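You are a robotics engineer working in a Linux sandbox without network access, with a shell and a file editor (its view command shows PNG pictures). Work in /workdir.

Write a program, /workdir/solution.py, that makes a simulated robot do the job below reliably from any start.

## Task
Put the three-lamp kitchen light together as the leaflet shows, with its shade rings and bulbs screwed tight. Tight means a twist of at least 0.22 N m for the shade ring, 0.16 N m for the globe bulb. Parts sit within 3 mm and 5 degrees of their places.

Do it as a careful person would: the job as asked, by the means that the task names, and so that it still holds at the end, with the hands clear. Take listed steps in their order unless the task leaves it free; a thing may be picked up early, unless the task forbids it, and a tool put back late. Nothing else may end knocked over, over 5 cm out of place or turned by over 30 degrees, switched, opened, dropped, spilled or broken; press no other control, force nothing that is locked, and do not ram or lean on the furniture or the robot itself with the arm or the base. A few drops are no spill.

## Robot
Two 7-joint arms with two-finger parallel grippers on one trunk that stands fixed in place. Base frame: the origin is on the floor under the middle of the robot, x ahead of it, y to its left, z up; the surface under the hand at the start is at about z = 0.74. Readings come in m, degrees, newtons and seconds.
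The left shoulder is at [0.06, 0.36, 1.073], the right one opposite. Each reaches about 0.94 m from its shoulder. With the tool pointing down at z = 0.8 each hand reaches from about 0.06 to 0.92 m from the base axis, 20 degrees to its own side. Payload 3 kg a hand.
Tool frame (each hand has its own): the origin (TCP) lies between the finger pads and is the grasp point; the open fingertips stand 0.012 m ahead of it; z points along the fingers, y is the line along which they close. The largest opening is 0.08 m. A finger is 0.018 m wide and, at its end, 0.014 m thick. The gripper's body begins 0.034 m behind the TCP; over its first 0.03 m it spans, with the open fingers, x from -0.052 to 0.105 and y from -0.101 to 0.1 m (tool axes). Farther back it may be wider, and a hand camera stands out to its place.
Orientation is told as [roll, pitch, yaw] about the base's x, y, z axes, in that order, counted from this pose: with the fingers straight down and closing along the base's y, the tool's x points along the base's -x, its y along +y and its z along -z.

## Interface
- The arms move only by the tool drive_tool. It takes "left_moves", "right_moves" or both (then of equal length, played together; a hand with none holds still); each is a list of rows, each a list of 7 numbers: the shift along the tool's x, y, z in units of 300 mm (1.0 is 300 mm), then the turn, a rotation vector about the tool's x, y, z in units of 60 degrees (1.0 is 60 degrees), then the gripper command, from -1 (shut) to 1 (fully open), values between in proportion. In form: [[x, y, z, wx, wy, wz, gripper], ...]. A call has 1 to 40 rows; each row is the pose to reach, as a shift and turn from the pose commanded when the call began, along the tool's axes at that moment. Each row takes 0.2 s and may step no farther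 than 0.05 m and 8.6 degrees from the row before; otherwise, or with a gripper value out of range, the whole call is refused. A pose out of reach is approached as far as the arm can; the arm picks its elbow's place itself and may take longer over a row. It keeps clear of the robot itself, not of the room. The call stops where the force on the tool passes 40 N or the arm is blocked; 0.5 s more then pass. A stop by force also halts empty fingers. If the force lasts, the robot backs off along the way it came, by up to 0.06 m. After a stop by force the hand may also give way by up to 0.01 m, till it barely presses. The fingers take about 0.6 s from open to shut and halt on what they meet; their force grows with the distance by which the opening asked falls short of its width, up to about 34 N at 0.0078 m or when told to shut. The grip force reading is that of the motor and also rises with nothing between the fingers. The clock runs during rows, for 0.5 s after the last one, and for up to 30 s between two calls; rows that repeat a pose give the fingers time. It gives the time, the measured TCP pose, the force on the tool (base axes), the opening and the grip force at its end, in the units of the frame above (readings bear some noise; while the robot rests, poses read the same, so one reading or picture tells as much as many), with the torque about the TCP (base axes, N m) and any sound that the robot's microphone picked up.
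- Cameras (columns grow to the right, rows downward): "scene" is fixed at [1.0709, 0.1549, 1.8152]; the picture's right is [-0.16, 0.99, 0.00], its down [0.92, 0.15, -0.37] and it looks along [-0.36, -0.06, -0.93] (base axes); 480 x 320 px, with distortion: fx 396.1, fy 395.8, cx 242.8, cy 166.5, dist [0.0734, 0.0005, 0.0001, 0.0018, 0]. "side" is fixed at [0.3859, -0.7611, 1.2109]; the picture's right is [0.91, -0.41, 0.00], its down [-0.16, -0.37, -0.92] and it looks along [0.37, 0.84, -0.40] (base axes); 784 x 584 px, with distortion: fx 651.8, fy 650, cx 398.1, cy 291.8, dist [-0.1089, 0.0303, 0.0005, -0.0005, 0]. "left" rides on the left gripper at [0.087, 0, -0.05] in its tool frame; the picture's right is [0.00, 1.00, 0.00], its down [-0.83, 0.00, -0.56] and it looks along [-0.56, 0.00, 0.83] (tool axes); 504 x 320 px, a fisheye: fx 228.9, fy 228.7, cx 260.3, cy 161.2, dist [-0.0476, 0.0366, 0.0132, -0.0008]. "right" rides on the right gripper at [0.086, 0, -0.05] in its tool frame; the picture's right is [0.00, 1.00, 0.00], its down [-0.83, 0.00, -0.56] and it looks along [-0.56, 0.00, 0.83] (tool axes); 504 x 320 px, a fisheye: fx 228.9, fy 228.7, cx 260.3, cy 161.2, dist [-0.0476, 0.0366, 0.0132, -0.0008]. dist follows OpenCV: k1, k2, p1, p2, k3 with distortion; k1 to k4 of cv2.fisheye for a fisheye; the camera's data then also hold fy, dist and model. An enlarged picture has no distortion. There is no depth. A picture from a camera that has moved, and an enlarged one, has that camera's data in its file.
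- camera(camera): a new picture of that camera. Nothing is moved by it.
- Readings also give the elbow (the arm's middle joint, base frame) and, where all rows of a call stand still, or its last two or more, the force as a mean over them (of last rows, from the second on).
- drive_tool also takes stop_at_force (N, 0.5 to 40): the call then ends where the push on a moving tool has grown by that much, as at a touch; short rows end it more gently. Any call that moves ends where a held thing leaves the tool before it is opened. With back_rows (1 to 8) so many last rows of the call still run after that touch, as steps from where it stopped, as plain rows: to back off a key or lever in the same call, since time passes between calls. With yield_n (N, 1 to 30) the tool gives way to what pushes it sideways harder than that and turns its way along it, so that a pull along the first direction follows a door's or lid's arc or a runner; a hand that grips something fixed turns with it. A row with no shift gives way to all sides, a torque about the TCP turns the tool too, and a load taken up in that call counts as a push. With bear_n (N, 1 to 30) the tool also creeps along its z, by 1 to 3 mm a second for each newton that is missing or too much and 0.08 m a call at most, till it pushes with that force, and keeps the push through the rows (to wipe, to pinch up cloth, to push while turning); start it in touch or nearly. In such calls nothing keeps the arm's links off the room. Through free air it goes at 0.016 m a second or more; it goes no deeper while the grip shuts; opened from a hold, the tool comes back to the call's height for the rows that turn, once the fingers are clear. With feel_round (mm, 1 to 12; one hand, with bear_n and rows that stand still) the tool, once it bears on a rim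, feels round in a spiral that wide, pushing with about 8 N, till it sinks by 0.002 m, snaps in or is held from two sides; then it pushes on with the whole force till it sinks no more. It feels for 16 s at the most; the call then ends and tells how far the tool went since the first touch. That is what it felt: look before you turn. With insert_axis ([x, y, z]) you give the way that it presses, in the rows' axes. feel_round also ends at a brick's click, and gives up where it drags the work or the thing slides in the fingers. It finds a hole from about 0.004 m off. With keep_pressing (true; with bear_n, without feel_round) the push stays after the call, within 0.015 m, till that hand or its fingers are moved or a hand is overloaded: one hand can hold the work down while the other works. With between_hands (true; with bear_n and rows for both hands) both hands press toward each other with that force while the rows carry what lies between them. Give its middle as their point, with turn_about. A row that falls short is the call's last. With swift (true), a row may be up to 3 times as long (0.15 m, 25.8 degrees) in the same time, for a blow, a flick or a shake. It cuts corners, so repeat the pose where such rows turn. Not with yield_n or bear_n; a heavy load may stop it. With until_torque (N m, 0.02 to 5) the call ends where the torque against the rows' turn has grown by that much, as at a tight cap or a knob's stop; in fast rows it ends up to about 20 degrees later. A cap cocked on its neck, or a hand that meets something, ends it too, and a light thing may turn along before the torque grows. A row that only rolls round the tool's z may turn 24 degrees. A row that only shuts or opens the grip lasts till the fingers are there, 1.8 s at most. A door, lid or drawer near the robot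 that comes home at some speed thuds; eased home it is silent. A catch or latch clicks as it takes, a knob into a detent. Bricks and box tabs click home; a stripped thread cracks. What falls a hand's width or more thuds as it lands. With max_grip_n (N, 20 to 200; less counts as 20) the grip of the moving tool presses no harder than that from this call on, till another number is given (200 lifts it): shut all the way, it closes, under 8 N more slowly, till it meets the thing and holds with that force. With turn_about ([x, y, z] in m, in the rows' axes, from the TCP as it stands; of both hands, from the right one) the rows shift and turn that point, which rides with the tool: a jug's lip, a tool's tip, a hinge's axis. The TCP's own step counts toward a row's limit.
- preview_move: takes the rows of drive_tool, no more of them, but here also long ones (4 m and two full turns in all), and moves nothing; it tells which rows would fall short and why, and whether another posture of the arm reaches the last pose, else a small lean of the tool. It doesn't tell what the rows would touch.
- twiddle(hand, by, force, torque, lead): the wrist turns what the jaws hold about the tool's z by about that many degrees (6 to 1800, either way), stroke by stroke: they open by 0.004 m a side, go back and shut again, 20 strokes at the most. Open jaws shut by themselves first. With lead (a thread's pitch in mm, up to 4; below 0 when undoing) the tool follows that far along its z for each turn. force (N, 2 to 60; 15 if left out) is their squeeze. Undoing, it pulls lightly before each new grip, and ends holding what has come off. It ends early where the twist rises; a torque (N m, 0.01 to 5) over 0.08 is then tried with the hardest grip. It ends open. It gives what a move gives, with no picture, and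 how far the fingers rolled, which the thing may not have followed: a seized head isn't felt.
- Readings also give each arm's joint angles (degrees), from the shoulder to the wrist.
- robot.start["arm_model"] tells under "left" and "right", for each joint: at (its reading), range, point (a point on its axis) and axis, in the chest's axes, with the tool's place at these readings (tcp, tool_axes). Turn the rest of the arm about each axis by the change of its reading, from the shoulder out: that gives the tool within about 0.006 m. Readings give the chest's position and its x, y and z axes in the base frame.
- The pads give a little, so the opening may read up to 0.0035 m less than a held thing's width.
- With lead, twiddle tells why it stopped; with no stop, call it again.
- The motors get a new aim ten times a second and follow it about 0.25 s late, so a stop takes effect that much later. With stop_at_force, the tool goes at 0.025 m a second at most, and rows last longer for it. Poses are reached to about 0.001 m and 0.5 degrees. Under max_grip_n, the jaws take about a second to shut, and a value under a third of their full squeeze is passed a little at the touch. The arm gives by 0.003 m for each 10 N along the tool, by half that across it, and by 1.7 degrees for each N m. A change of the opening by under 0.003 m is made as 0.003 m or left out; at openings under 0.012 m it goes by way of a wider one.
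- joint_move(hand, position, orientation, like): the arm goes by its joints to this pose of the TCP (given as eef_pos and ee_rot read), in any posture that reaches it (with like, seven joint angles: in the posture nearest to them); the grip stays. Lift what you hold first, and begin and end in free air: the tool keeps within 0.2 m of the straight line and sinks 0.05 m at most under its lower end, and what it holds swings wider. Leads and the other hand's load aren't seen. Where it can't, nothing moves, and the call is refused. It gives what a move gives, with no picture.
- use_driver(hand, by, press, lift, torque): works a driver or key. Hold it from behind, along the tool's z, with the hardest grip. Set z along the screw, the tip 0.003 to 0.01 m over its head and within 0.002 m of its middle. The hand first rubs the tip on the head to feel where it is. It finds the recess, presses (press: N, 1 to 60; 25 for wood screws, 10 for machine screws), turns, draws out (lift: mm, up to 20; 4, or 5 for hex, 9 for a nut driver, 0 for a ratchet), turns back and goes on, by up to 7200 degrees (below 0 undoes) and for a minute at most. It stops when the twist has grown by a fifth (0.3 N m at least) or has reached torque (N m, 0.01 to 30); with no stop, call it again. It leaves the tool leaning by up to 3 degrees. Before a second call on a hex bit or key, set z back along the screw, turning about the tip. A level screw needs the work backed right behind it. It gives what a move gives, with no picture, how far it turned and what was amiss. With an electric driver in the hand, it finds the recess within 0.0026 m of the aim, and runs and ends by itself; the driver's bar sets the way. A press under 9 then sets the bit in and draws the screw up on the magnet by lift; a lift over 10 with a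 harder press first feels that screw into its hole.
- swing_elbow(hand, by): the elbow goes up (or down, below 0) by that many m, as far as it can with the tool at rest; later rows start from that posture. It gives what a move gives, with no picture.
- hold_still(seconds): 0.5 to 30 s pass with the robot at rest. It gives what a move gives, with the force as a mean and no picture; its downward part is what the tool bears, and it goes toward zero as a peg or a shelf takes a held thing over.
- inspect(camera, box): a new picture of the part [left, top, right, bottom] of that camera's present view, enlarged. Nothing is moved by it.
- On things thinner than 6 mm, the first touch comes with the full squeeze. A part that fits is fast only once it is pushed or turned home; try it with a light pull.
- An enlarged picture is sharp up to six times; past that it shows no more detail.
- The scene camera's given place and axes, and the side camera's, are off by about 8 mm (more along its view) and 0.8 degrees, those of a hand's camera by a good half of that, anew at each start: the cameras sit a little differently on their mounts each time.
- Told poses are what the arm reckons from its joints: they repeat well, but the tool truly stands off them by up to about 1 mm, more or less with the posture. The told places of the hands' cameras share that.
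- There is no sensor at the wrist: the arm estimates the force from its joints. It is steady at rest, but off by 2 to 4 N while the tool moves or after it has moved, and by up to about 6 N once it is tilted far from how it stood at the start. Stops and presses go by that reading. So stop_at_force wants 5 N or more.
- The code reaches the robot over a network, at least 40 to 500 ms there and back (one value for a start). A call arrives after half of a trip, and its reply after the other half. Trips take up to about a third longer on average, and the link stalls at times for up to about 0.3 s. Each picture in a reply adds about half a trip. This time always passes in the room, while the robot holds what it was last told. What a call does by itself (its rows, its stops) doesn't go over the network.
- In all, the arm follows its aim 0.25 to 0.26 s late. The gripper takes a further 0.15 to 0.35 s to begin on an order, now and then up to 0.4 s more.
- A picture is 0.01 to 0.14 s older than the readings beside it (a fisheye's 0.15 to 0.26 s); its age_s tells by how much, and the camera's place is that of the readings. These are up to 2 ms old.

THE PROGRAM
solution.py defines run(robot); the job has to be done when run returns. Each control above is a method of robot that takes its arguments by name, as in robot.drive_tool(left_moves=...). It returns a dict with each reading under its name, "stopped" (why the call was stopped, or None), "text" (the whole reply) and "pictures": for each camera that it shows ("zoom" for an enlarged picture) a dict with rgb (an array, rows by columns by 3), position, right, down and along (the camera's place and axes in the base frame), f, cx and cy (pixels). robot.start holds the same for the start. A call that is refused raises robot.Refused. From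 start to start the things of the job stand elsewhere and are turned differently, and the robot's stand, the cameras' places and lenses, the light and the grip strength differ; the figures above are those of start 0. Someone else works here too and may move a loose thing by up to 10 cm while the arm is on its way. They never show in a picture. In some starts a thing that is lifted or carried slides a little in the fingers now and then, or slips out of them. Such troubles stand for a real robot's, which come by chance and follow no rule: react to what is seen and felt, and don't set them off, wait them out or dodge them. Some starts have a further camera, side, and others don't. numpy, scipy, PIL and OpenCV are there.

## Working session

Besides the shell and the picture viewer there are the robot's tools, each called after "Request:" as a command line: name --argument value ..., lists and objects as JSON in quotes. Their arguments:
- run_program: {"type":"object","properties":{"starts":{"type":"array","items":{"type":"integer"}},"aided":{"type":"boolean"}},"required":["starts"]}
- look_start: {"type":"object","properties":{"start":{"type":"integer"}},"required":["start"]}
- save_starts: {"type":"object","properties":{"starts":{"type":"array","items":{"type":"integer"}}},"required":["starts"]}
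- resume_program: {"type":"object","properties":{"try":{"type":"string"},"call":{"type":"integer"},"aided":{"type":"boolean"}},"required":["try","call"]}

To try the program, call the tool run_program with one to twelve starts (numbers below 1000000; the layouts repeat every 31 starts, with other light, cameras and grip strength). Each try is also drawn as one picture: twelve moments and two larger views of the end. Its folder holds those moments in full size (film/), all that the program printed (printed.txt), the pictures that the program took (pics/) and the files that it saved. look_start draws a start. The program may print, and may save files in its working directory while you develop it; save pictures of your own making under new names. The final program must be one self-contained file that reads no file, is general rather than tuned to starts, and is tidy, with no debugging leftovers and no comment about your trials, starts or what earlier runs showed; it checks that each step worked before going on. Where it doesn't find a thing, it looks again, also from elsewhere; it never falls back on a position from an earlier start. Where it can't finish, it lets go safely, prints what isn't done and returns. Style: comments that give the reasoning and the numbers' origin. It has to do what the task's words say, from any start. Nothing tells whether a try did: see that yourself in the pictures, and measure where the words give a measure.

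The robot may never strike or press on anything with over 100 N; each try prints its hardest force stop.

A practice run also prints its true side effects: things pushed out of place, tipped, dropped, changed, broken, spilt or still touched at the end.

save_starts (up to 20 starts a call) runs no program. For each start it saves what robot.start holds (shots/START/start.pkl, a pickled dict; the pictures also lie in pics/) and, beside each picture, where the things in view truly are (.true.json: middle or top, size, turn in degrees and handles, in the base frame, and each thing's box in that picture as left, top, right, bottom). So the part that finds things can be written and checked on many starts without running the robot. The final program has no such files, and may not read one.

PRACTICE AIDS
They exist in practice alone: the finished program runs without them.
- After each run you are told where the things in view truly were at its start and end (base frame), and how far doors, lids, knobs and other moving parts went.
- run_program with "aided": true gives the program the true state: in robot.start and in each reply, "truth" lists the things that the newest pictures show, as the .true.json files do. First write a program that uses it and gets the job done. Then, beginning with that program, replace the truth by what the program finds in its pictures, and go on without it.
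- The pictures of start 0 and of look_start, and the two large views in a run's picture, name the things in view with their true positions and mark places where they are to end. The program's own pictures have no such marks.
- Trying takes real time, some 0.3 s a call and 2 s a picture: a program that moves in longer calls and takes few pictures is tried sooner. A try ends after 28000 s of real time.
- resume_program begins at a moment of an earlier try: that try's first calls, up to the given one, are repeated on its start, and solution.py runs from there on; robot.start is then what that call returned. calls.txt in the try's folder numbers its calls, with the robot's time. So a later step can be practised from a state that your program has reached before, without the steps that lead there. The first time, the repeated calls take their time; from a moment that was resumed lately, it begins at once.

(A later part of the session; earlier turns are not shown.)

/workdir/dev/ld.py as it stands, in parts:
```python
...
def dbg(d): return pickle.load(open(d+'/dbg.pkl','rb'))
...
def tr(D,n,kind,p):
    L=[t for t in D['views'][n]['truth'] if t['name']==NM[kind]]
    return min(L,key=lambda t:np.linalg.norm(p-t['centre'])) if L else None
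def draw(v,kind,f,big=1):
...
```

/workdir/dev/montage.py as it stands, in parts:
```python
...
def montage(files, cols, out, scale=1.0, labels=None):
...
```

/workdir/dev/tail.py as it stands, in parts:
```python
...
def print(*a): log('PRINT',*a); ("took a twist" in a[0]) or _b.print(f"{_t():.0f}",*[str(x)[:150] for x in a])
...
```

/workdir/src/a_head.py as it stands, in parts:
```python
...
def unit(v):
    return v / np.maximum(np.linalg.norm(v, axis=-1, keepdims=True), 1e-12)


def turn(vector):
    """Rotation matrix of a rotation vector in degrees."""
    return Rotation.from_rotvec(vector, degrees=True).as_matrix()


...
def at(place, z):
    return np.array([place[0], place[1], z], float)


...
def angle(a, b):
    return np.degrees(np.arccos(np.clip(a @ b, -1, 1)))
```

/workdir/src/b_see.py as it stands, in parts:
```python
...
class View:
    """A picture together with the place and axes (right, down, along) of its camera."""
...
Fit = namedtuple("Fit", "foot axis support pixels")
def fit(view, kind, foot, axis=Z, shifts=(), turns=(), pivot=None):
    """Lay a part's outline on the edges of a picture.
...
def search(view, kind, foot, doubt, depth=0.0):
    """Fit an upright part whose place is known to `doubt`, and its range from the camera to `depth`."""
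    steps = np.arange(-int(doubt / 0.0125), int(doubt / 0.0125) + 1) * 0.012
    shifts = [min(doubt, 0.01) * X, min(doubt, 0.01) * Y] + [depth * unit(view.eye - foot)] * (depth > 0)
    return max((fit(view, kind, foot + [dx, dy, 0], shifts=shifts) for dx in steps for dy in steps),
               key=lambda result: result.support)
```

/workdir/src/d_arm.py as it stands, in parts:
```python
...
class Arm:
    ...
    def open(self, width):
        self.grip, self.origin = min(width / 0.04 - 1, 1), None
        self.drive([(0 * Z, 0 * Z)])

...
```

```bash
cd /workdir; ls runs/019_start201 runs/019_start201/film; ls runs/019_start201/pics | wc -l; tail -130 runs/019_start201/calls.txt | cut -c1-200
```

```text
runs/019_start201:
calls.txt
film
film.png
pics
printed.txt
solution.py

runs/019_start201/film:
00_0s.png
01_36s.png
02_62s.png
03_103s.png
04_143s.png
05_205s.png
06_257s.png
07_360s.png
08_500s.png
09_657s.png
10_731s.png
11_856s.png
216
312 594.4 s drive_tool
313 596.0 s drive_tool
314 599.5 s drive_tool
315 600.8 s drive_tool
316 603.9 s drive_tool
317 605.6 s drive_tool
318 609.1 s drive_tool
319 610.4 s drive_tool
320 613.5 s drive_tool
321 614.4 s drive_tool
322 616.0 s drive_tool
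323 619.6 s drive_tool
324 620.9 s drive_tool
325 624.0 s drive_tool
326 625.6 s drive_tool
327 627.1 s drive_tool
328 628.2 s drive_tool
329 629.7 s drive_tool
330 631.2 s drive_tool
331 632.3 s drive_tool
332 633.4 s drive_tool
333 634.5 s drive_tool
334 635.6 s drive_tool
335 636.7 s drive_tool
336 637.8 s drive_tool
337 639.7 s drive_tool
338 639.9 s inspect
339 641.5 s drive_tool
340 646.6 s drive_tool
341 646.8 s inspect
342 650.2 s drive_tool
343 651.9 s drive_tool
344 656.6 s drive_tool
345 657.0 s inspect
346 659.0 s drive_tool
347 659.1 s inspect
348 661.0 s drive_tool
349 662.7 s drive_tool
350 664.0 s drive_tool
351 665.7 s drive_tool
352 665.9 s inspect
353 668.4 s drive_tool
354 670.1 s drive_tool
355 671.4 s drive_tool
356 673.0 s drive_tool
357 673.2 s inspect
358 676.0 s drive_tool
359 677.7 s drive_tool
360 679.0 s drive_tool
361 681.3 s drive_tool
362 681.5 s inspect
363 684.2 s drive_tool
364 685.9 s drive_tool
365 687.3 s drive_tool
366 692.7 s drive_tool
367 694.3 s drive_tool
368 695.6 s drive_tool
369 697.0 s drive_tool
370 698.3 s drive_tool
371 702.9 s drive_tool
372 703.1 s inspect
373 705.5 s drive_tool
374 705.7 s camera
375 708.5 s drive_tool
376 708.7 s camera
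377 712.9 s drive_tool
378 713.1 s camera
379 718.2 s drive_tool
380 721.9 s drive_tool
381 722.1 s inspect
382 725.2 s drive_tool
383 727.1 s drive_tool
384 731.4 s drive_tool
385 731.6 s inspect
386 734.5 s drive_tool
387 734.7 s inspect
388 735.1 s inspect
389 739.6 s drive_tool
390 741.6 s drive_tool
391 742.9 s drive_tool
392 746.8 s drive_tool
393 750.5 s drive_tool
394 750.6 s inspect
395 753.0 s drive_tool
396 753.2 s camera
397 756.0 s drive_tool
398 756.2 s camera
399 760.4 s drive_tool
400 760.5 s camera
401 765.7 s drive_tool
402 768.0 s joint_move
403 771.7 s drive_tool
404 771.9 s inspect
405 775.7 s drive_tool
406 779.4 s drive_tool
407 779.6 s inspect
408 782.1 s drive_tool
409 782.2 s camera
410 785.1 s drive_tool
411 785.3 s camera
412 789.5 s drive_tool
413 789.7 s camera
414 794.8 s drive_tool
415 798.6 s drive_tool
416 798.8 s inspect
417 802.6 s drive_tool
418 806.3 s drive_tool
419 806.5 s inspect
420 808.9 s drive_tool
421 809.2 s camera
422 812.0 s drive_tool
423 812.1 s camera
424 816.3 s drive_tool
425 816.5 s camera
426 821.7 s drive_tool
427 825.4 s drive_tool
428 825.6 s inspect
429 829.4 s drive_tool
430 833.1 s drive_tool
431 833.3 s inspect
432 835.7 s drive_tool
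433 835.9 s camera
434 838.7 s drive_tool
435 838.9 s camera
436 843.1 s drive_tool
437 843.2 s camera
438 848.4 s drive_tool
439 852.1 s drive_tool
440 852.3 s inspect
441 856.2 s drive_tool
```

View /workdir/runs/019_start201/film.png

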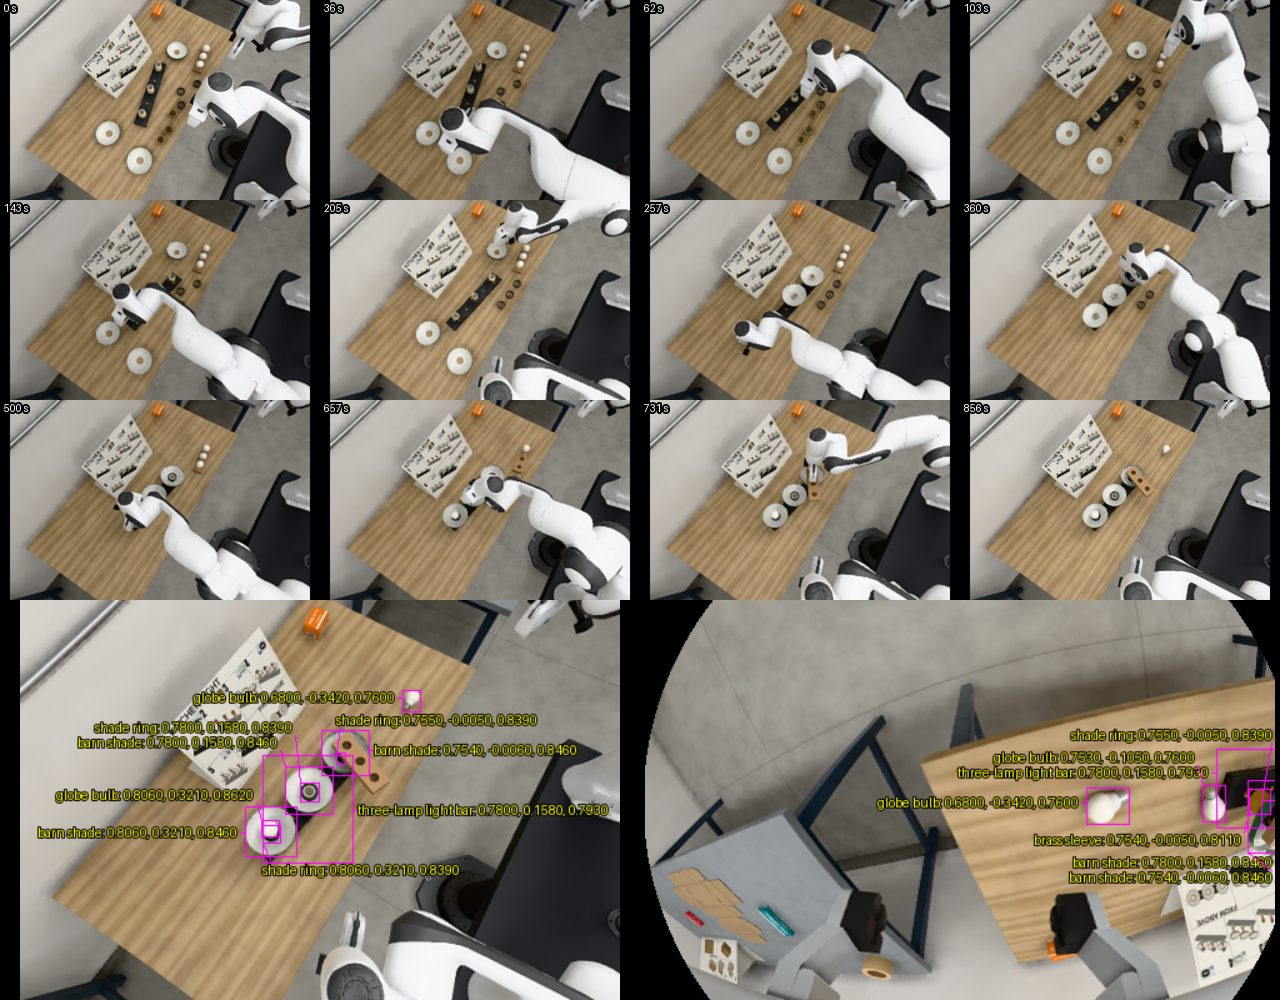

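```bash
cd /workdir; cat dev/montage.py; python3 - <<'E'
import glob,re
calls=[l.split() for l in open('runs/019_start201/calls.txt') if 'inspect' in l or 'camera' in l]
F=sorted([f for f in glob.glob('runs/019_start201/pics/*.png') if '/000_' not in f],key=lambda f:int(f.split('/')[-1].split('_')[0]))
print(len(calls),len(F))
for c,f in list(zip(calls,F))[-42:-22]: print(c,f)
E
```

```text
import sys, cv2, numpy as np
def montage(files, cols, out, scale=1.0, labels=None):
    ims=[]
    for i,f in enumerate(files):
        im=cv2.imread(f) if isinstance(f,str) else f
        if im is None: im=np.zeros((100,100,3),np.uint8)
        if scale!=1: im=cv2.resize(im,None,fx=scale,fy=scale,interpolation=cv2.INTER_AREA if scale<1 else cv2.INTER_CUBIC)
        im=im.copy()
        if labels: cv2.putText(im,str(labels[i]),(4,16),cv2.FONT_HERSHEY_SIMPLEX,0.55,(0,0,255),2)
        ims.append(im)
    h=max(i.shape[0] for i in ims); w=max(i.shape[1] for i in ims)
    rows=(len(ims)+cols-1)//cols
    M=np.zeros((rows*h,cols*w,3),np.uint8)
    for k,im in enumerate(ims):
        r,c=divmod(k,cols); M[r*h:r*h+im.shape[0],c*w:c*w+im.shape[1]]=im
    cv2.imwrite(out,M)
104 104
['211', '393.5', 's', 'inspect'] runs/019_start201/pics/250_zoom.png
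['250', '467.8', 's', 'inspect'] runs/019_start201/pics/292_zoom.png
['252', '474.0', 's', 'inspect'] runs/019_start201/pics/295_zoom.png
['256', '483.8', 's', 'inspect'] runs/019_start201/pics/299_zoom.png
['295', '557.5', 's', 'inspect'] runs/019_start201/pics/341_zoom.png
['299', '566.0', 's', 'inspect'] runs/019_start201/pics/345_zoom.png
['303', '576.1', 's', 'inspect'] runs/019_start201/pics/349_zoom.png
['338', '639.9', 's', 'inspect'] runs/019_start201/pics/386_zoom.png
['341', '646.8', 's', 'inspect'] runs/019_start201/pics/389_zoom.png
['345', '657.0', 's', 'inspect'] runs/019_start201/pics/394_zoom.png
['347', '659.1', 's', 'inspect'] runs/019_start201/pics/396_zoom.png
['352', '665.9', 's', 'inspect'] runs/019_start201/pics/401_zoom.png
['357', '673.2', 's', 'inspect'] runs/019_start201/pics/406_zoom.png
['362', '681.5', 's', 'inspect'] runs/019_start201/pics/411_zoom.png
['372', '703.1', 's', 'inspect'] runs/019_start201/pics/422_zoom.png
['374', '705.7', 's', 'camera'] runs/019_start201/pics/424_left.png
['376', '708.7', 's', 'camera'] runs/019_start201/pics/426_left.png
['378', '713.1', 's', 'camera'] runs/019_start201/pics/428_left.png
['381', '722.1', 's', 'inspect'] runs/019_start201/pics/431_zoom.png
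['385', '731.6', 's', 'inspect'] runs/019_start201/pics/436_zoom.png
```

```bash
cd /workdir; python3 - <<'E'
import sys; sys.path.insert(0,'dev')
from montage import *
N=[349,389,394,396,401,406,411,431]
ims=[cv2.resize(cv2.imread(f'runs/019_start201/pics/{n}_zoom.png'),(400,400),interpolation=cv2.INTER_AREA) for n in N]
montage(ims,4,'tmp/m.png',labels=N)
E
cat runs/019_start201/pics/396_zoom.json | head -50; ls runs/019_start201/pics | tail -5
```

```text
{"position": [0.6831, 0.1843, 0.9581], "right": [0.2621, 0.9637, 0.0514], "down": [0.5565, -0.1945, 0.8078], "along": [0.7884, -0.183, -0.5873], "f": 394.8, "cx": 238.6, "cy": 121.6, "age_s": 0.246}488_left.png
490_left.json
490_left.png
493_zoom.json
493_zoom.png
```

View /workdir/tmp/m.png

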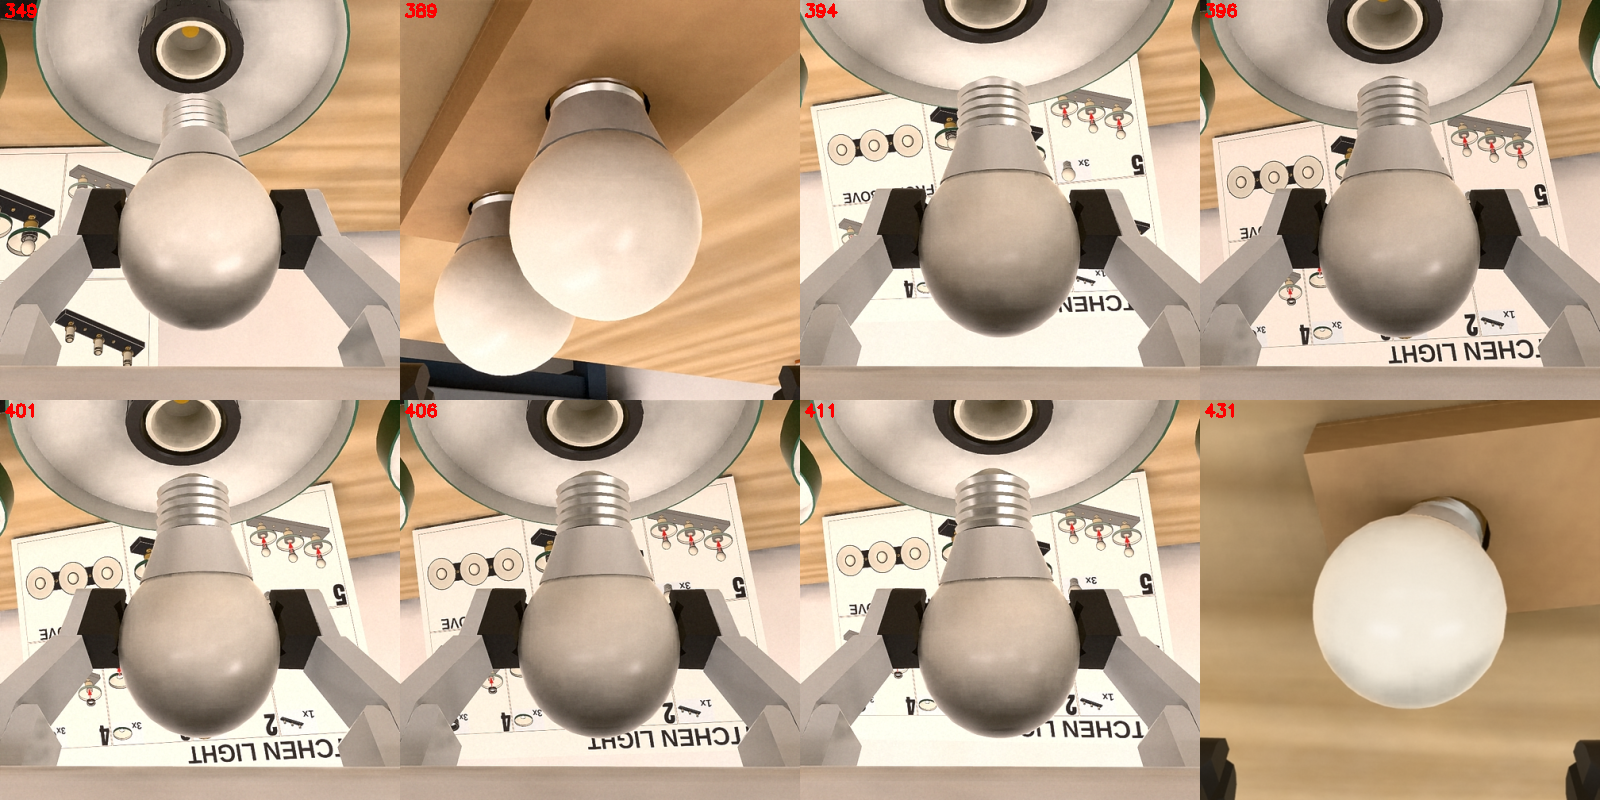

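```bash
cd /workdir; cat > dev/t10.py <<'E'
import sys; sys.path.insert(0,'dev')
from ld import *
from collections import defaultdict
rows=[]
for d in sorted(glob.glob(sys.argv[1])):
    try: D=dbg(d)
    except Exception as e: print(d,e); continue
    G=defaultdict(list)
    for tag,n,kind,a,k,r,caller in D['fits']:
        if kind=='bulb' and caller=='look_in_hand': G[n].append((a,Fit(*r)))
    for n,L in G.items():
        v=D['views'][n]; f=max((x[1] for x in L),key=lambda r:r.support*len(r.pixels)); t=tr(D,n,'bulb',f.foot)
        if t is None: continue
        prior=L[len(L)//2][0][1]; R=v['rot']
        lean=np.degrees(np.arcsin(R.T@prior))[:2]
        e=(f.foot+f.axis*.0385-t['centre'])*1e3
        rows.append((round(np.hypot(*lean)),f"{d[5:]} v{n} {v['side'][0]} prior in tool {lean} fit-prior {np.degrees(R.T@(f.axis-prior))[:2]} tilt fit {angle(f.axis,Z):.1f} true {t['tilt']} e {e} sup {f.support:.2f}"))
for r in sorted(rows):
    if r[0]>=int(sys.argv[2]): print(*r)
print(t)
E
python3 dev/t10.py 'runs/01[78]_*' 8
```

```text
9 017_start108 v259 l prior in tool [-9.2  0.9] fit-prior [ 0.2 -0.4] tilt fit 0.7 true 1 e [0.6 0.6 0.2] sup 0.83
9 017_start110 v282 l prior in tool [-8.7  0.9] fit-prior [0.  0.5] tilt fit 0.6 true 0 e [-0.2 -0.7  0.3] sup 0.77
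13 017_start26 v347 l prior in tool [-12.3   5.4] fit-prior [ 0.2 -0.4] tilt fit 0.5 true 1 e [-0.7  0.   0.3] sup 0.81
14 017_start29 v318 l prior in tool [-14.2  -0.1] fit-prior [ 1.7 -0.1] tilt fit 1.7 true 0 e [0.2 0.  0.2] sup 0.79
14 017_start94 v282 l prior in tool [-9.1 10.5] fit-prior [ 0.2 -0.1] tilt fit 0.2 true 0 e [ 0.1 -0.5 -0. ] sup 0.77
16 017_start25 v326 l prior in tool [-15.6   1.6] fit-prior [0.7 0.1] tilt fit 0.7 true 0 e [ 0.2 -0.1  0.4] sup 0.82
16 017_start95 v327 l prior in tool [-16.3   1.7] fit-prior [1.  0.2] tilt fit 1.2 true 0 e [-0.5 -0.8 -0.1] sup 0.83
16 018_start126 v281 l prior in tool [-15.5   1.4] fit-prior [0.7 0.3] tilt fit 0.9 true 0 e [ 1.2 -0.4  0.2] sup 0.83
17 017_start112 v327 l prior in tool [-17.3  -0.1] fit-prior [0.9 0.3] tilt fit 0.8 true 0 e [ 0.2  0.2 -0.3] sup 0.79
18 017_start108 v303 l prior in tool [-17.2   3.4] fit-prior [-5.7 -1.1] tilt fit 5.8 true 7 e [0.7 0.1 0.4] sup 0.77
18 017_start116 v305 l prior in tool [-15.7   8.9] fit-prior [ 1.1 -0.1] tilt fit 1.4 true 0 e [ 0.8  0.2 -0.3] sup 0.77
18 018_start116 v282 l prior in tool [-15.3   8.6] fit-prior [ 0.6 -1.8] tilt fit 2.0 true 2 e [0.1 0.1 0.1] sup 0.79
19 017_start94 v323 l prior in tool [-14.5  13. ] fit-prior [ 1.  -0.6] tilt fit 1.1 true 0 e [-0.  -0.1  0.4] sup 0.80
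20 017_start16 v343 l prior in tool [-19.   6.] fit-prior [1.7 0. ] tilt fit 1.8 true 0 e [-0.1 -0.7 -0.1] sup 0.69
20 017_start30 v298 l prior in tool [-15.8  12.2] fit-prior [-5.5 -1.1] tilt fit 6.0 true 7 e [ 0.5 -0.1 -0.4] sup 0.78
20 017_start93 v266 l prior in tool [-16.9   9.9] fit-prior [ 0.7 -0.2] tilt fit 0.7 true 0 e [ 0.5 -0.3 -0.1] sup 0.82
20 018_start124 v278 l prior in tool [-17.2   9.5] fit-prior [ 0.9 -0. ] tilt fit 0.7 true 0 e [ 0.4 -0.1  0.1] sup 0.85
23 017_start116 v372 l prior in tool [-17.4  15.7] fit-prior [-4.3 -2. ] tilt fit 4.6 true 7 e [ 0.5  0.3 -0.5] sup 0.80
25 017_start108 v301 l prior in tool [-24.6   2.4] fit-prior [6.9 1. ] tilt fit 7.6 true 0 e [ 3.  -0.3 -0. ] sup 0.74
25 017_start110 v324 l prior in tool [-24.7   2.5] fit-prior [ 1.4 -0.2] tilt fit 1.7 true 0 e [ 0.2 -0.7 -0.1] sup 0.76
25 017_start30 v296 l prior in tool [-23.2  10.1] fit-prior [7.  2.1] tilt fit 7.7 true 1 e [ 2.2 -0.3  0.5] sup 0.82
28 018_start30 v256 l prior in tool [-24.6  13.8] fit-prior [1.6 0.5] tilt fit 1.8 true 0 e [ 0.7 -0.2 -0.5] sup 0.85
29 017_start116 v370 l prior in tool [-25.   13.9] fit-prior [7.1 1.7] tilt fit 7.9 true 0 e [ 3.4 -0.6 -0.1] sup 0.71
{'name': 'globe bulb', 'centre': [0.749, -0.015, 0.924], 'size': [0.047, 0.047, 0.077], 'yaw': -67.0, 'tilt': 0, 'foot_top_z': [0.886, 0.963]}
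```

```bash
cd /workdir; cat > dev/t11.py <<'E'
import sys,json; sys.path.insert(0,'dev')
from ld import *
def load(n,d='runs/019_start201'):
    p=json.load(open(f'{d}/pics/{n}_zoom.json')); p['rgb']=cv2.imread(f'{d}/pics/{n}_zoom.png')[...,::-1]; return View(p)
def centre(v,u,r):
    L=v.lens; s=L['rgb'].shape[0]/400
    ray=unit(np.array([(u[0]*s-L['cx'])/L['f'],(u[1]*s-L['cy'])/L['f'],1])@v.axes)
    return v.eye+ray*.0235/np.sin(np.arctan(r*s/L['f']))
if __name__=='__main__':
  ims=[]
  for n in (394,396,401,406,411):
    v=load(n); c=centre(v,(200,247),82); x=unit(at(v.axes[2],0)); y=np.cross(Z,x)
    b=search(v,'bulb',c-.0535*Z,.008,depth=.012); c=b.foot+.0535*Z
    out=[]
    for a in range(-24,25,3):
        ax=turn(a*y)@Z
        f=fit(v,'bulb',c-.0535*ax,ax,[.003*x,.003*y,.003*Z],[4*x,1.5*y],pivot=c); out.append((np.degrees(np.arcsin(f.axis@x)),f))
    print(n,v.lens['rgb'].shape,' '.join(f'{a:.1f}:{f.support:.2f}' for a,f in out))
    if n in(394,406):
        ims.append(draw(v,'bulb',max((f for _,f in out),key=lambda f:f.support),2)[100:850,280:700])
        ims.append(draw(v,'bulb',None,2)[100:850,280:700])
  montage(ims,4,'tmp/m.png')
E
python3 dev/t11.py
```

```text
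394 (504, 504, 3) -23.7:0.57 -22.9:0.49 -16.2:0.54 -15.1:0.61 -12.7:0.59 -7.1:0.70 -6.8:0.73 -5.8:0.57 -1.0:0.79 1.0:0.70 2.7:0.68 4.6:0.59 7.6:0.49 13.7:0.43 16.9:0.45 21.2:0.33 24.8:0.38
396 (504, 504, 3) -23.7:0.47 -19.1:0.46 -16.8:0.54 -16.5:0.51 -11.3:0.48 -8.6:0.58 -7.0:0.58 -1.2:0.68 0.0:0.75 0.5:0.73 6.1:0.73 7.9:0.70 9.1:0.73 10.1:0.66 12.4:0.61 19.2:0.40 24.3:0.47
401 (504, 504, 3) -23.4:0.49 -22.8:0.48 -16.1:0.52 -15.6:0.53 -9.6:0.47 -8.1:0.51 -7.2:0.64 -3.3:0.45 1.9:0.73 2.2:0.72 6.6:0.72 8.3:0.80 10.7:0.75 11.5:0.72 12.5:0.74 15.0:0.60 23.1:0.37
406 (504, 504, 3) -24.4:0.43 -20.3:0.43 -17.2:0.48 -12.1:0.48 -9.5:0.52 -8.4:0.54 -3.1:0.49 -0.1:0.57 1.2:0.65 2.8:0.69 6.9:0.72 9.0:0.69 10.0:0.49 12.3:0.66 13.3:0.67 17.7:0.51 22.5:0.47
411 (504, 504, 3) -26.5:0.45 -21.6:0.46 -19.0:0.52 -11.9:0.50 -10.5:0.51 -9.7:0.54 -4.1:0.53 -1.7:0.54 1.2:0.60 2.8:0.68 3.9:0.68 7.7:0.71 9.7:0.61 12.3:0.62 14.7:0.54 18.8:0.50 22.5:0.46
```

View /workdir/tmp/m.png

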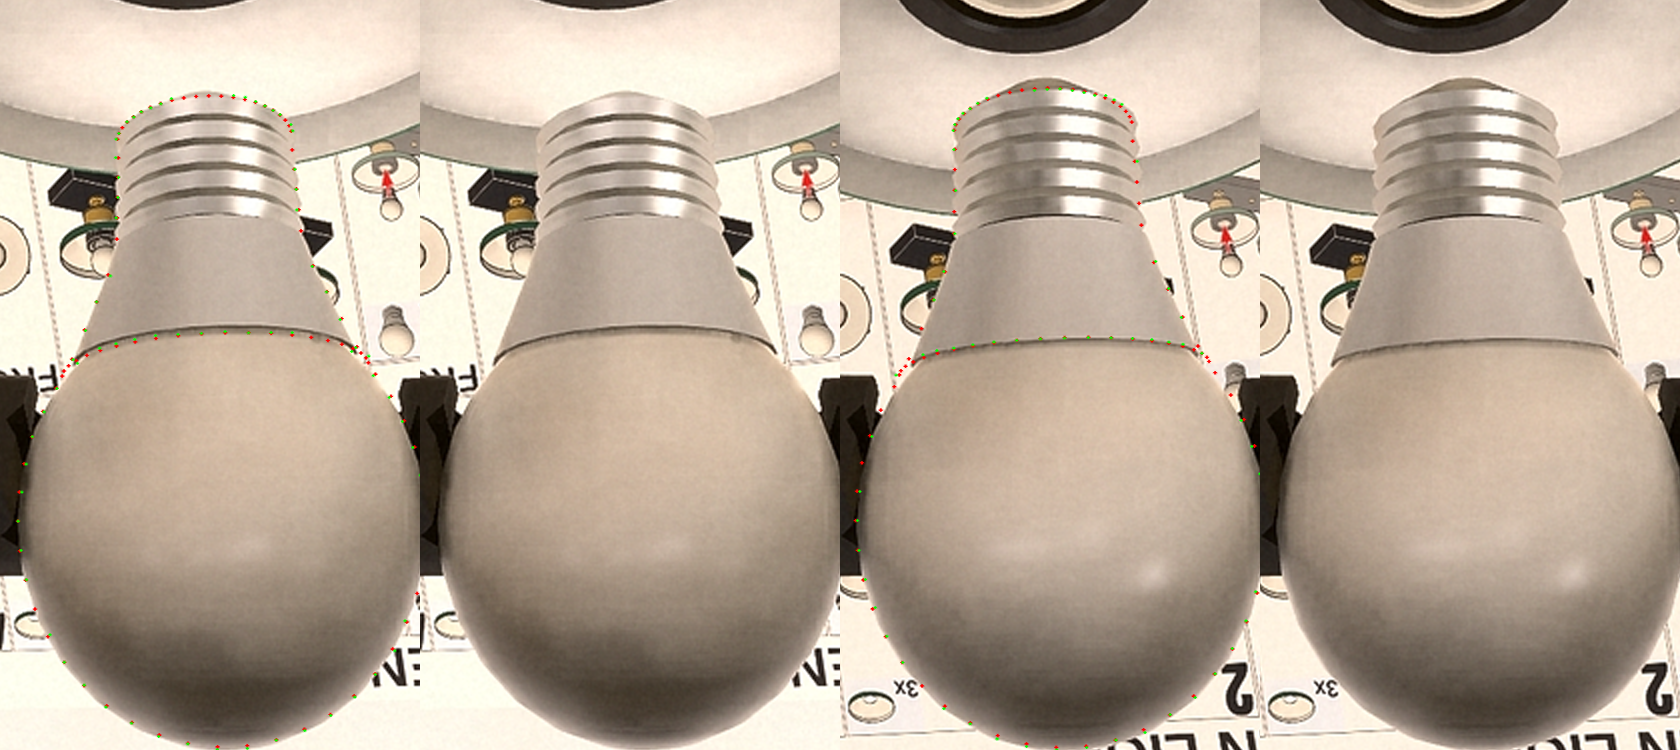

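```bash
cd /workdir; python3 - <<'E'
import sys; sys.path.insert(0,'dev')
from montage import *
import glob
N=['428_left','436_zoom']
ims=[cv2.resize(cv2.imread('runs/019_start201/pics/428_left.png')[0:220,130:400],None,fx=2.2,fy=2.2,interpolation=cv2.INTER_CUBIC),cv2.imread('runs/019_start201/pics/436_zoom.png')]
F=sorted(glob.glob('runs/019_start210/pics/*left.png'),key=lambda f:int(f.split('/')[-1].split('_')[0])); print(F[-14:])
ims+= [cv2.imread(f) for f in F[-7:][1:2]+F[-7:][4:5]]
montage(ims,2,'tmp/m.png')
E
```

```text
['runs/019_start210/pics/161_left.png', 'runs/019_start210/pics/163_left.png', 'runs/019_start210/pics/166_left.png', 'runs/019_start210/pics/168_left.png', 'runs/019_start210/pics/171_left.png', 'runs/019_start210/pics/173_left.png', 'runs/019_start210/pics/175_left.png', 'runs/019_start210/pics/177_left.png', 'runs/019_start210/pics/180_left.png', 'runs/019_start210/pics/182_left.png', 'runs/019_start210/pics/184_left.png', 'runs/019_start210/pics/186_left.png', 'runs/019_start210/pics/188_left.png', 'runs/019_start210/pics/191_left.png']
```

View /workdir/tmp/m.png

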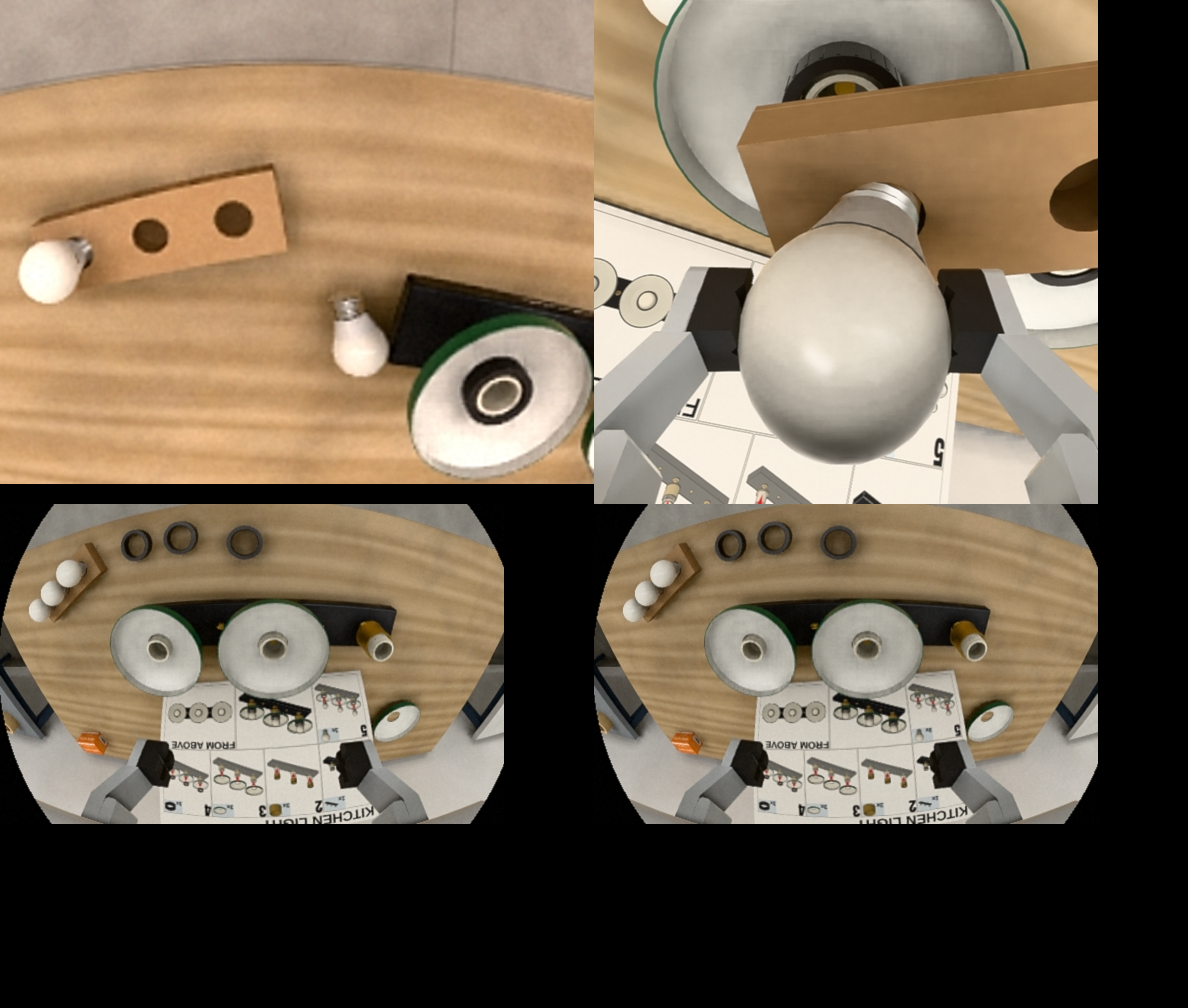

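```bash
cd /workdir; tail -75 runs/019_start207/calls.txt | awk '{printf "%s:%s:%s ", $1,$2,substr($4,1,1)}'; echo; python3 - <<'E'
import sys; sys.path.insert(0,'dev')
from t11 import *
d='runs/019_start207'
calls=[l.split() for l in open(d+'/calls.txt') if 'inspect' in l or 'camera' in l]
F=sorted([f for f in glob.glob(d+'/pics/*.png') if '/000_' not in f],key=lambda f:int(f.split('/')[-1].split('_')[0]))
ims=[]
for c,f in list(zip(calls,F))[-9:]:
    print(c,f)
    if 'zoom' in f:
        n=int(f.split('/')[-1].split('_')[0]); v=load(n,d); 
        s=search(v,'socket',np.array([.753,-.005,.845]),.024,depth=.012)
        b=search(v,'bulb',np.array([.753,-.005,.823]),.024,depth=.012)
        print('   eye',v.eye*1e3,'bulb',b.foot*1e3,b.support,'socket',s.foot*1e3,s.support)
        ims.append(cv2.resize(draw(v,'bulb',b),(400,400)))
montage(ims,3,'tmp/m.png')
E
```

```text
374:793.1:i 375:795.2:d 376:797.2:d 377:798.5:d 378:801.2:d 379:803.2:d 380:807.4:d 381:808.9:d 382:812.3:d 383:814.2:d 384:817.8:d 385:819.2:d 386:822.6:d 387:824.6:d 388:828.2:d 389:829.6:d 390:833.0:d 391:834.9:d 392:838.5:d 393:839.6:d 394:843.0:d 395:845.0:d 396:846.5:d 397:847.8:d 398:849.5:d 399:851.4:d 400:852.6:d 401:853.8:d 402:855.0:d 403:856.2:d 404:857.4:d 405:858.6:d 406:859.8:d 407:861.0:d 408:862.2:d 409:863.4:d 410:864.6:d 411:865.8:d 412:867.0:d 413:868.2:d 414:869.6:d 415:870.8:d 416:872.5:d 417:874.5:d 418:874.8:i 419:877.3:d 420:881.5:d 421:885.7:d 422:886.0:i 423:888.7:d 424:889.0:c 425:892.0:d 426:892.3:c 427:896.7:d 428:897.0:c 429:901.3:d 430:903.7:d 431:905.7:d 432:907.6:d 433:908.7:d 434:910.1:d 435:911.4:d 436:913.3:d 437:914.5:d 438:915.8:d 439:917.0:d 440:918.2:d 441:919.3:d 442:920.6:d 443:921.8:d 444:923.3:d 445:925.3:d 446:925.6:i 447:927.5:d 448:931.8:d 
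['369', '782.6', 's', 'inspect'] runs/019_start207/pics/421_zoom.png
   eye [ 583.  -306.2  901.9] bulb [741. -17. 823.] 0.0 socket [741. -17. 845.] 0.0
['373', '792.4', 's', 'inspect'] runs/019_start207/pics/426_zoom.png
   eye [678.  -43.7 991.3] bulb [736.7 -11.7 812.8] 0.5 socket [746.1  -6.4 853.3] 0.5
['374', '793.1', 's', 'inspect'] runs/019_start207/pics/427_zoom.png
   eye [678.  -43.7 991.4] bulb [736.4 -11.6 813.5] 0.609375 socket [746.7  -5.9 851.8] 0.875
['418', '874.8', 's', 'inspect'] runs/019_start207/pics/472_zoom.png
   eye [ 840.1    4.2 1000.9] bulb [760.8  -6.9 831. ] 0.3194444444444444 socket [761.   -6.7 852.2] 0.3854166666666667
['422', '886.0', 's', 'inspect'] runs/019_start207/pics/477_zoom.png
   eye [ 677.2   35.5 1000.8] bulb [749.5  -1.8 837. ] 0.7625 socket [749.1  -1.4 859.4] 0.4166666666666667
['424', '889.0', 's', 'camera'] runs/019_start207/pics/479_left.png
['426', '892.3', 's', 'camera'] runs/019_start207/pics/481_left.png
['428', '897.0', 's', 'camera'] runs/019_start207/pics/483_left.png
['446', '925.6', 's', 'inspect'] runs/019_start207/pics/501_zoom.png
   eye [ 706.4  -75.6 1001.6] bulb [750.6  -6.8 837.3] 0.7560975609756098 socket [750.4  -7.  859.2] 0.3645833333333333
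```

View /workdir/tmp/m.png

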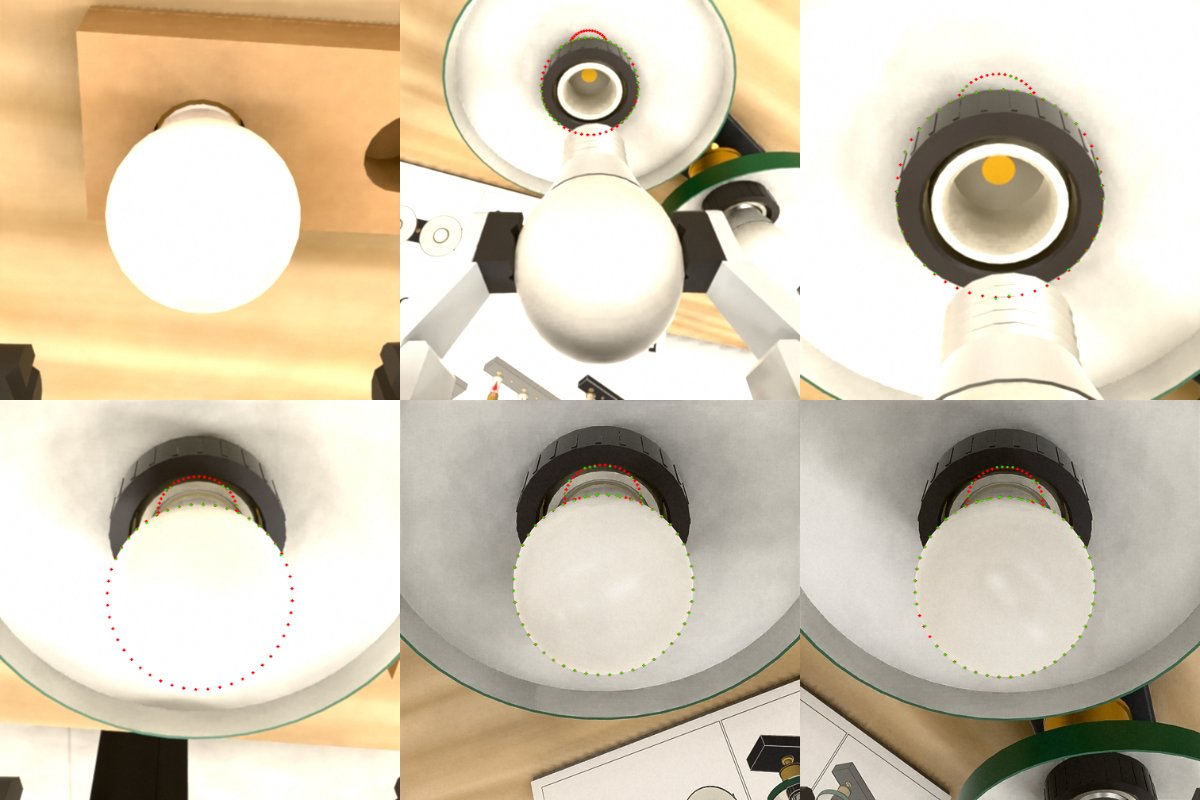

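```bash
cd /workdir; for d in runs/01[3-9]_*; do if [ -f $d/log.txt ]; then python3 - $d <<'E'
import sys,re
d=sys.argv[1]; L=open(d+'/log.txt').read().split('\n'); ctx=''
for i,l in enumerate(L):
    if re.match(r'\s*[\d.]+ > (take|put_on|put_down|screw)',l): ctx=l.split('>')[1][:40]
    if 'left the tool' in l and ' c' in l and 'PRINT' not in l:
        print(d[5:],'SLIP',ctx,re.search(r'n\d+',l)[0],re.search(r'row \d+',l)[0],re.search(r'\[[^\]]*\]',l)[0], '->',[x for x in L if 'PRINT' in x][-1][13:50])
    if 'no longer where' in l and 'PRINT' in l and not any('no longer' in x for x in L[max(0,i-30):i]): print(d[5:],'MOVED',ctx, '->',[x for x in L if 'PRINT' in x][-1][13:50])
E
fi; done; ls -d runs/01[3-9]_* | cut -c6-8 | sort | uniq -c; cat dev/x_slip.py
```

```text
013_start11 MOVED  take left ring[656 98 740] -> {'sleeve': [0, 1, 2], 'shade': [0, 1,
013_start2 MOVED  take left sleeve[596 262 740] -> {'sleeve': [0, 1, 2], 'shade': [0, 1,
013_start3 SLIP  put_on left sleeve[-0 -0 26] 0 n15 row 5 [640.2 333.4 882.5] -> {'sleeve': [0, 1, 2], 'shade': [0, 1,
013_start3 MOVED  take right shade[776 -260 740] -> {'sleeve': [0, 1, 2], 'shade': [0, 1,
013_start3 SLIP  put_on left shade[1 73 34] 1 n20 row 4 [581.0 456.2 851.2] -> {'sleeve': [0, 1, 2], 'shade': [0, 1,
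013_start6 SLIP  put_on right bulb[0 -1 54] 2 n17 row 4 [634.8 -311.3 898.8] -> {'sleeve': [0, 1, 2], 'shade': [0, 1,
013_start8 SLIP  put_on left sleeve[0 -0 26] 1 n16 row 6 [702.0 268.7 918.3] -> {'sleeve': [0, 1, 2], 'shade': [0, 1,
013_start8 SLIP  put_on left sleeve[1 -0 26] 1 n16 row 5 [701.7 251.3 882.0] -> {'sleeve': [0, 1, 2], 'shade': [0, 1,
013_start8 SLIP  put_on left shade[-0 74 35] 0 n20 row 5 [584.7 490.7 877.0] -> {'sleeve': [0, 1, 2], 'shade': [0, 1,
013_start8 MOVED  take left bulb[528 402 744] -> {'sleeve': [0, 1, 2], 'shade': [0, 1,
014_start0 SLIP  n14 row 4 [673.7 -287.8 898.4] -> {'sleeve': [], 'shade': [], 'ring': [
014_start34 SLIP  n14 row 5 [599.7 -318.6 905.8] -> {'sleeve': [], 'shade': [], 'ring': [
014_start34 SLIP  n14 row 5 [610.2 -188.2 924.1] -> {'sleeve': [], 'shade': [], 'ring': [
014_start34 SLIP  n15 row 5 [640.5 334.2 872.7] -> {'sleeve': [], 'shade': [], 'ring': [
014_start37 SLIP  n14 row 5 [634.9 -312.9 912.4] -> {'sleeve': [], 'shade': [], 'ring': [
014_start68 SLIP  n14 row 6 [656.2 -250.8 928.5] -> {'sleeve': [], 'shade': [], 'ring': [
014_start68 SLIP  n15 row 15 [605.3 -41.6 790.9] -> {'sleeve': [], 'shade': [], 'ring': [
014_start68 SLIP  n15 row 5 [723.0 138.7 890.8] -> {'sleeve': [], 'shade': [], 'ring': [
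015_start15 SLIP  put_on left sleeve[0 -0 26] 2 n16 row 5 [636.7 177.6 899.4] -> The light is assembled, with rings an
015_start16 SLIP  put_on left bulb[-1 0 53] 1 n12 row 11 [774.9 157.4 940.2] -> Not done: middle bulb, right bulb
015_start16 MOVED  take left bulb[520 -184 744] -> Not done: middle bulb, right bulb
015_start21 SLIP  put_on right shade[-0 -73 36] 2 n20 row 6 [794.8 -327.8 921.6] -> The light is assembled, with rings an
015_start5 MOVED  take left sleeve[652 320 740] -> The light is assembled, with rings an
015_start9 SLIP  put_on left sleeve[0 -0 26] 2 n16 row 5 [676.1 246.8 899.6] -> The light is assembled, with rings an
017_start110 SLIP  put_on left sleeve[-0 -1 26] 2 n17 row 5 [644.1 243.1 890.9] -> The light is assembled, with rings an
017_start112 MOVED  take left sleeve[582 166 740] -> The light is assembled, with rings an
017_start116 MOVED  take left sleeve[650 244 740] -> The light is assembled, with rings an
017_start16 MOVED  take right shade[820 -294 740] -> The light is assembled, with rings an
017_start16 SLIP  put_on right bulb[0 -0 54] 2 n16 row 6 [680.9 -293.4 928.8] -> The light is assembled, with rings an
017_start29 SLIP  put_on left bulb[-1 0 54] 0 n22 row 5 [618.0 -173.6 911.7] -> The light is assembled, with rings an
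017_start30 MOVED  take right shade[926 -282 740] -> Not done: middle bulb, right bulb
017_start95 SLIP  put_on left sleeve[-1 -0 26] 1 n17 row 5 [592.1 261.4 873.5] -> The light is assembled, with rings an
017_start95 MOVED  take left sleeve[594 260 740] -> The light is assembled, with rings an
017_start95 SLIP  put_on right shade[0 -73 35] 2 n19 row 11 [775.3 -180.8 940.5] -> The light is assembled, with rings an
018_start124 MOVED  take left sleeve[626 212 740] -> The light is assembled, with rings an
     10 013
     12 014
     12 015
      3 016
     12 017
      4 018
     12 019

def _assemble(s):
    T=lambda kind:[t for t in _S['truth'] if t['name']==_N[kind]]
    def refresh(arm):
        arm.robot.camera(camera='scene')
    refresh(s.left)
    s.sockets=None
    L=[t for t in _S['truth'] if t['name'].startswith('three')][0]; a=np.radians(L['yaw']); d=np.array([np.cos(a),np.sin(a)]); d*=np.sign(d[1])
    s.sockets=sockets_of(np.array(L['centre']),d)
    s.left.park()
    plan=['bulb']*14+['ring']*4+['sleeve']*6
    for n,kind in enumerate(plan):
        part=PARTS[kind]
        arm=s.right if kind=='bulb' else s.left
        if n==14: s.right.park()
        ok=[t for t in T(kind) if t['tilt']<4 and t['foot_top_z'][0]<0.746 and arm.distance(t['centre'])<0.79]
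        if not ok: continue
        t=ok[n%len(ok)]; foot=at(t['centre'],BULB_IN_CARD if kind=='bulb' else TABLE)
        cols=bar_columns(s.sockets)+[[*u['centre'][:2],PARTS[k].radius,u['foot_top_z'][1]] for k in _N for u in T(k) if u is not t]
        try:
            pose=s.hand_pose(arm,kind,foot,cols)
            arm.grip=part.gape/0.04-1
            arm.travel(Pose(pose.position+0.05*Z,pose.rotation))
            refresh(arm)
            if min(apart(u['centre'],foot) for u in T(kind))>0.002: print('moved',kind); continue
            arm.go(pose); arm.shut(GENTLE if kind=='bulb' else HARD); s.check_hold(arm,kind)
            arm.travel(Pose(at(pose.position+0.15*Y*(1 if kind=='bulb' else -1),TRAVEL),pose.rotation))
            s.check_hold(arm,kind)
            arm.travel(Pose(pose.position+0.03*Z,pose.rotation))
            refresh(arm)
            u=min(T(kind),key=lambda u:apart(u['centre'],foot)); off=np.array(u['centre'])-(foot+(0.03+part.height/2)*Z)
            log('CARRIED',kind,_f(off,1e3),u['tilt'])
            pose=Pose(pose.position-off,pose.rotation)
            arm.go(Pose(pose.position+0.025*Z,pose.rotation),within=0.001); arm.touch(pose); arm.open(part.gape)
            arm.go(Pose(pose.position+0.05*Z,pose.rotation)); refresh(arm)
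        except Setback as e:
            z=arm.position; arm.open(0.07); arm.robot.hold_still(seconds=2); arm.go(Pose(at(z,0.98),arm.rotation)); arm.robot.camera(camera=arm.side); refresh(arm)
            print('n',n,kind,str(e)[20:70],'at',_f(z-foot,1e3,0))
            print('   ',[(_f(np.array(u['centre'])-at(foot,TABLE),1e3,0),u['tilt']) for u in T(kind) if kind=='bulb' or u['tilt']>3 or apart(u['centre'],foot)<0.06])
Job.assemble=_assemble
```

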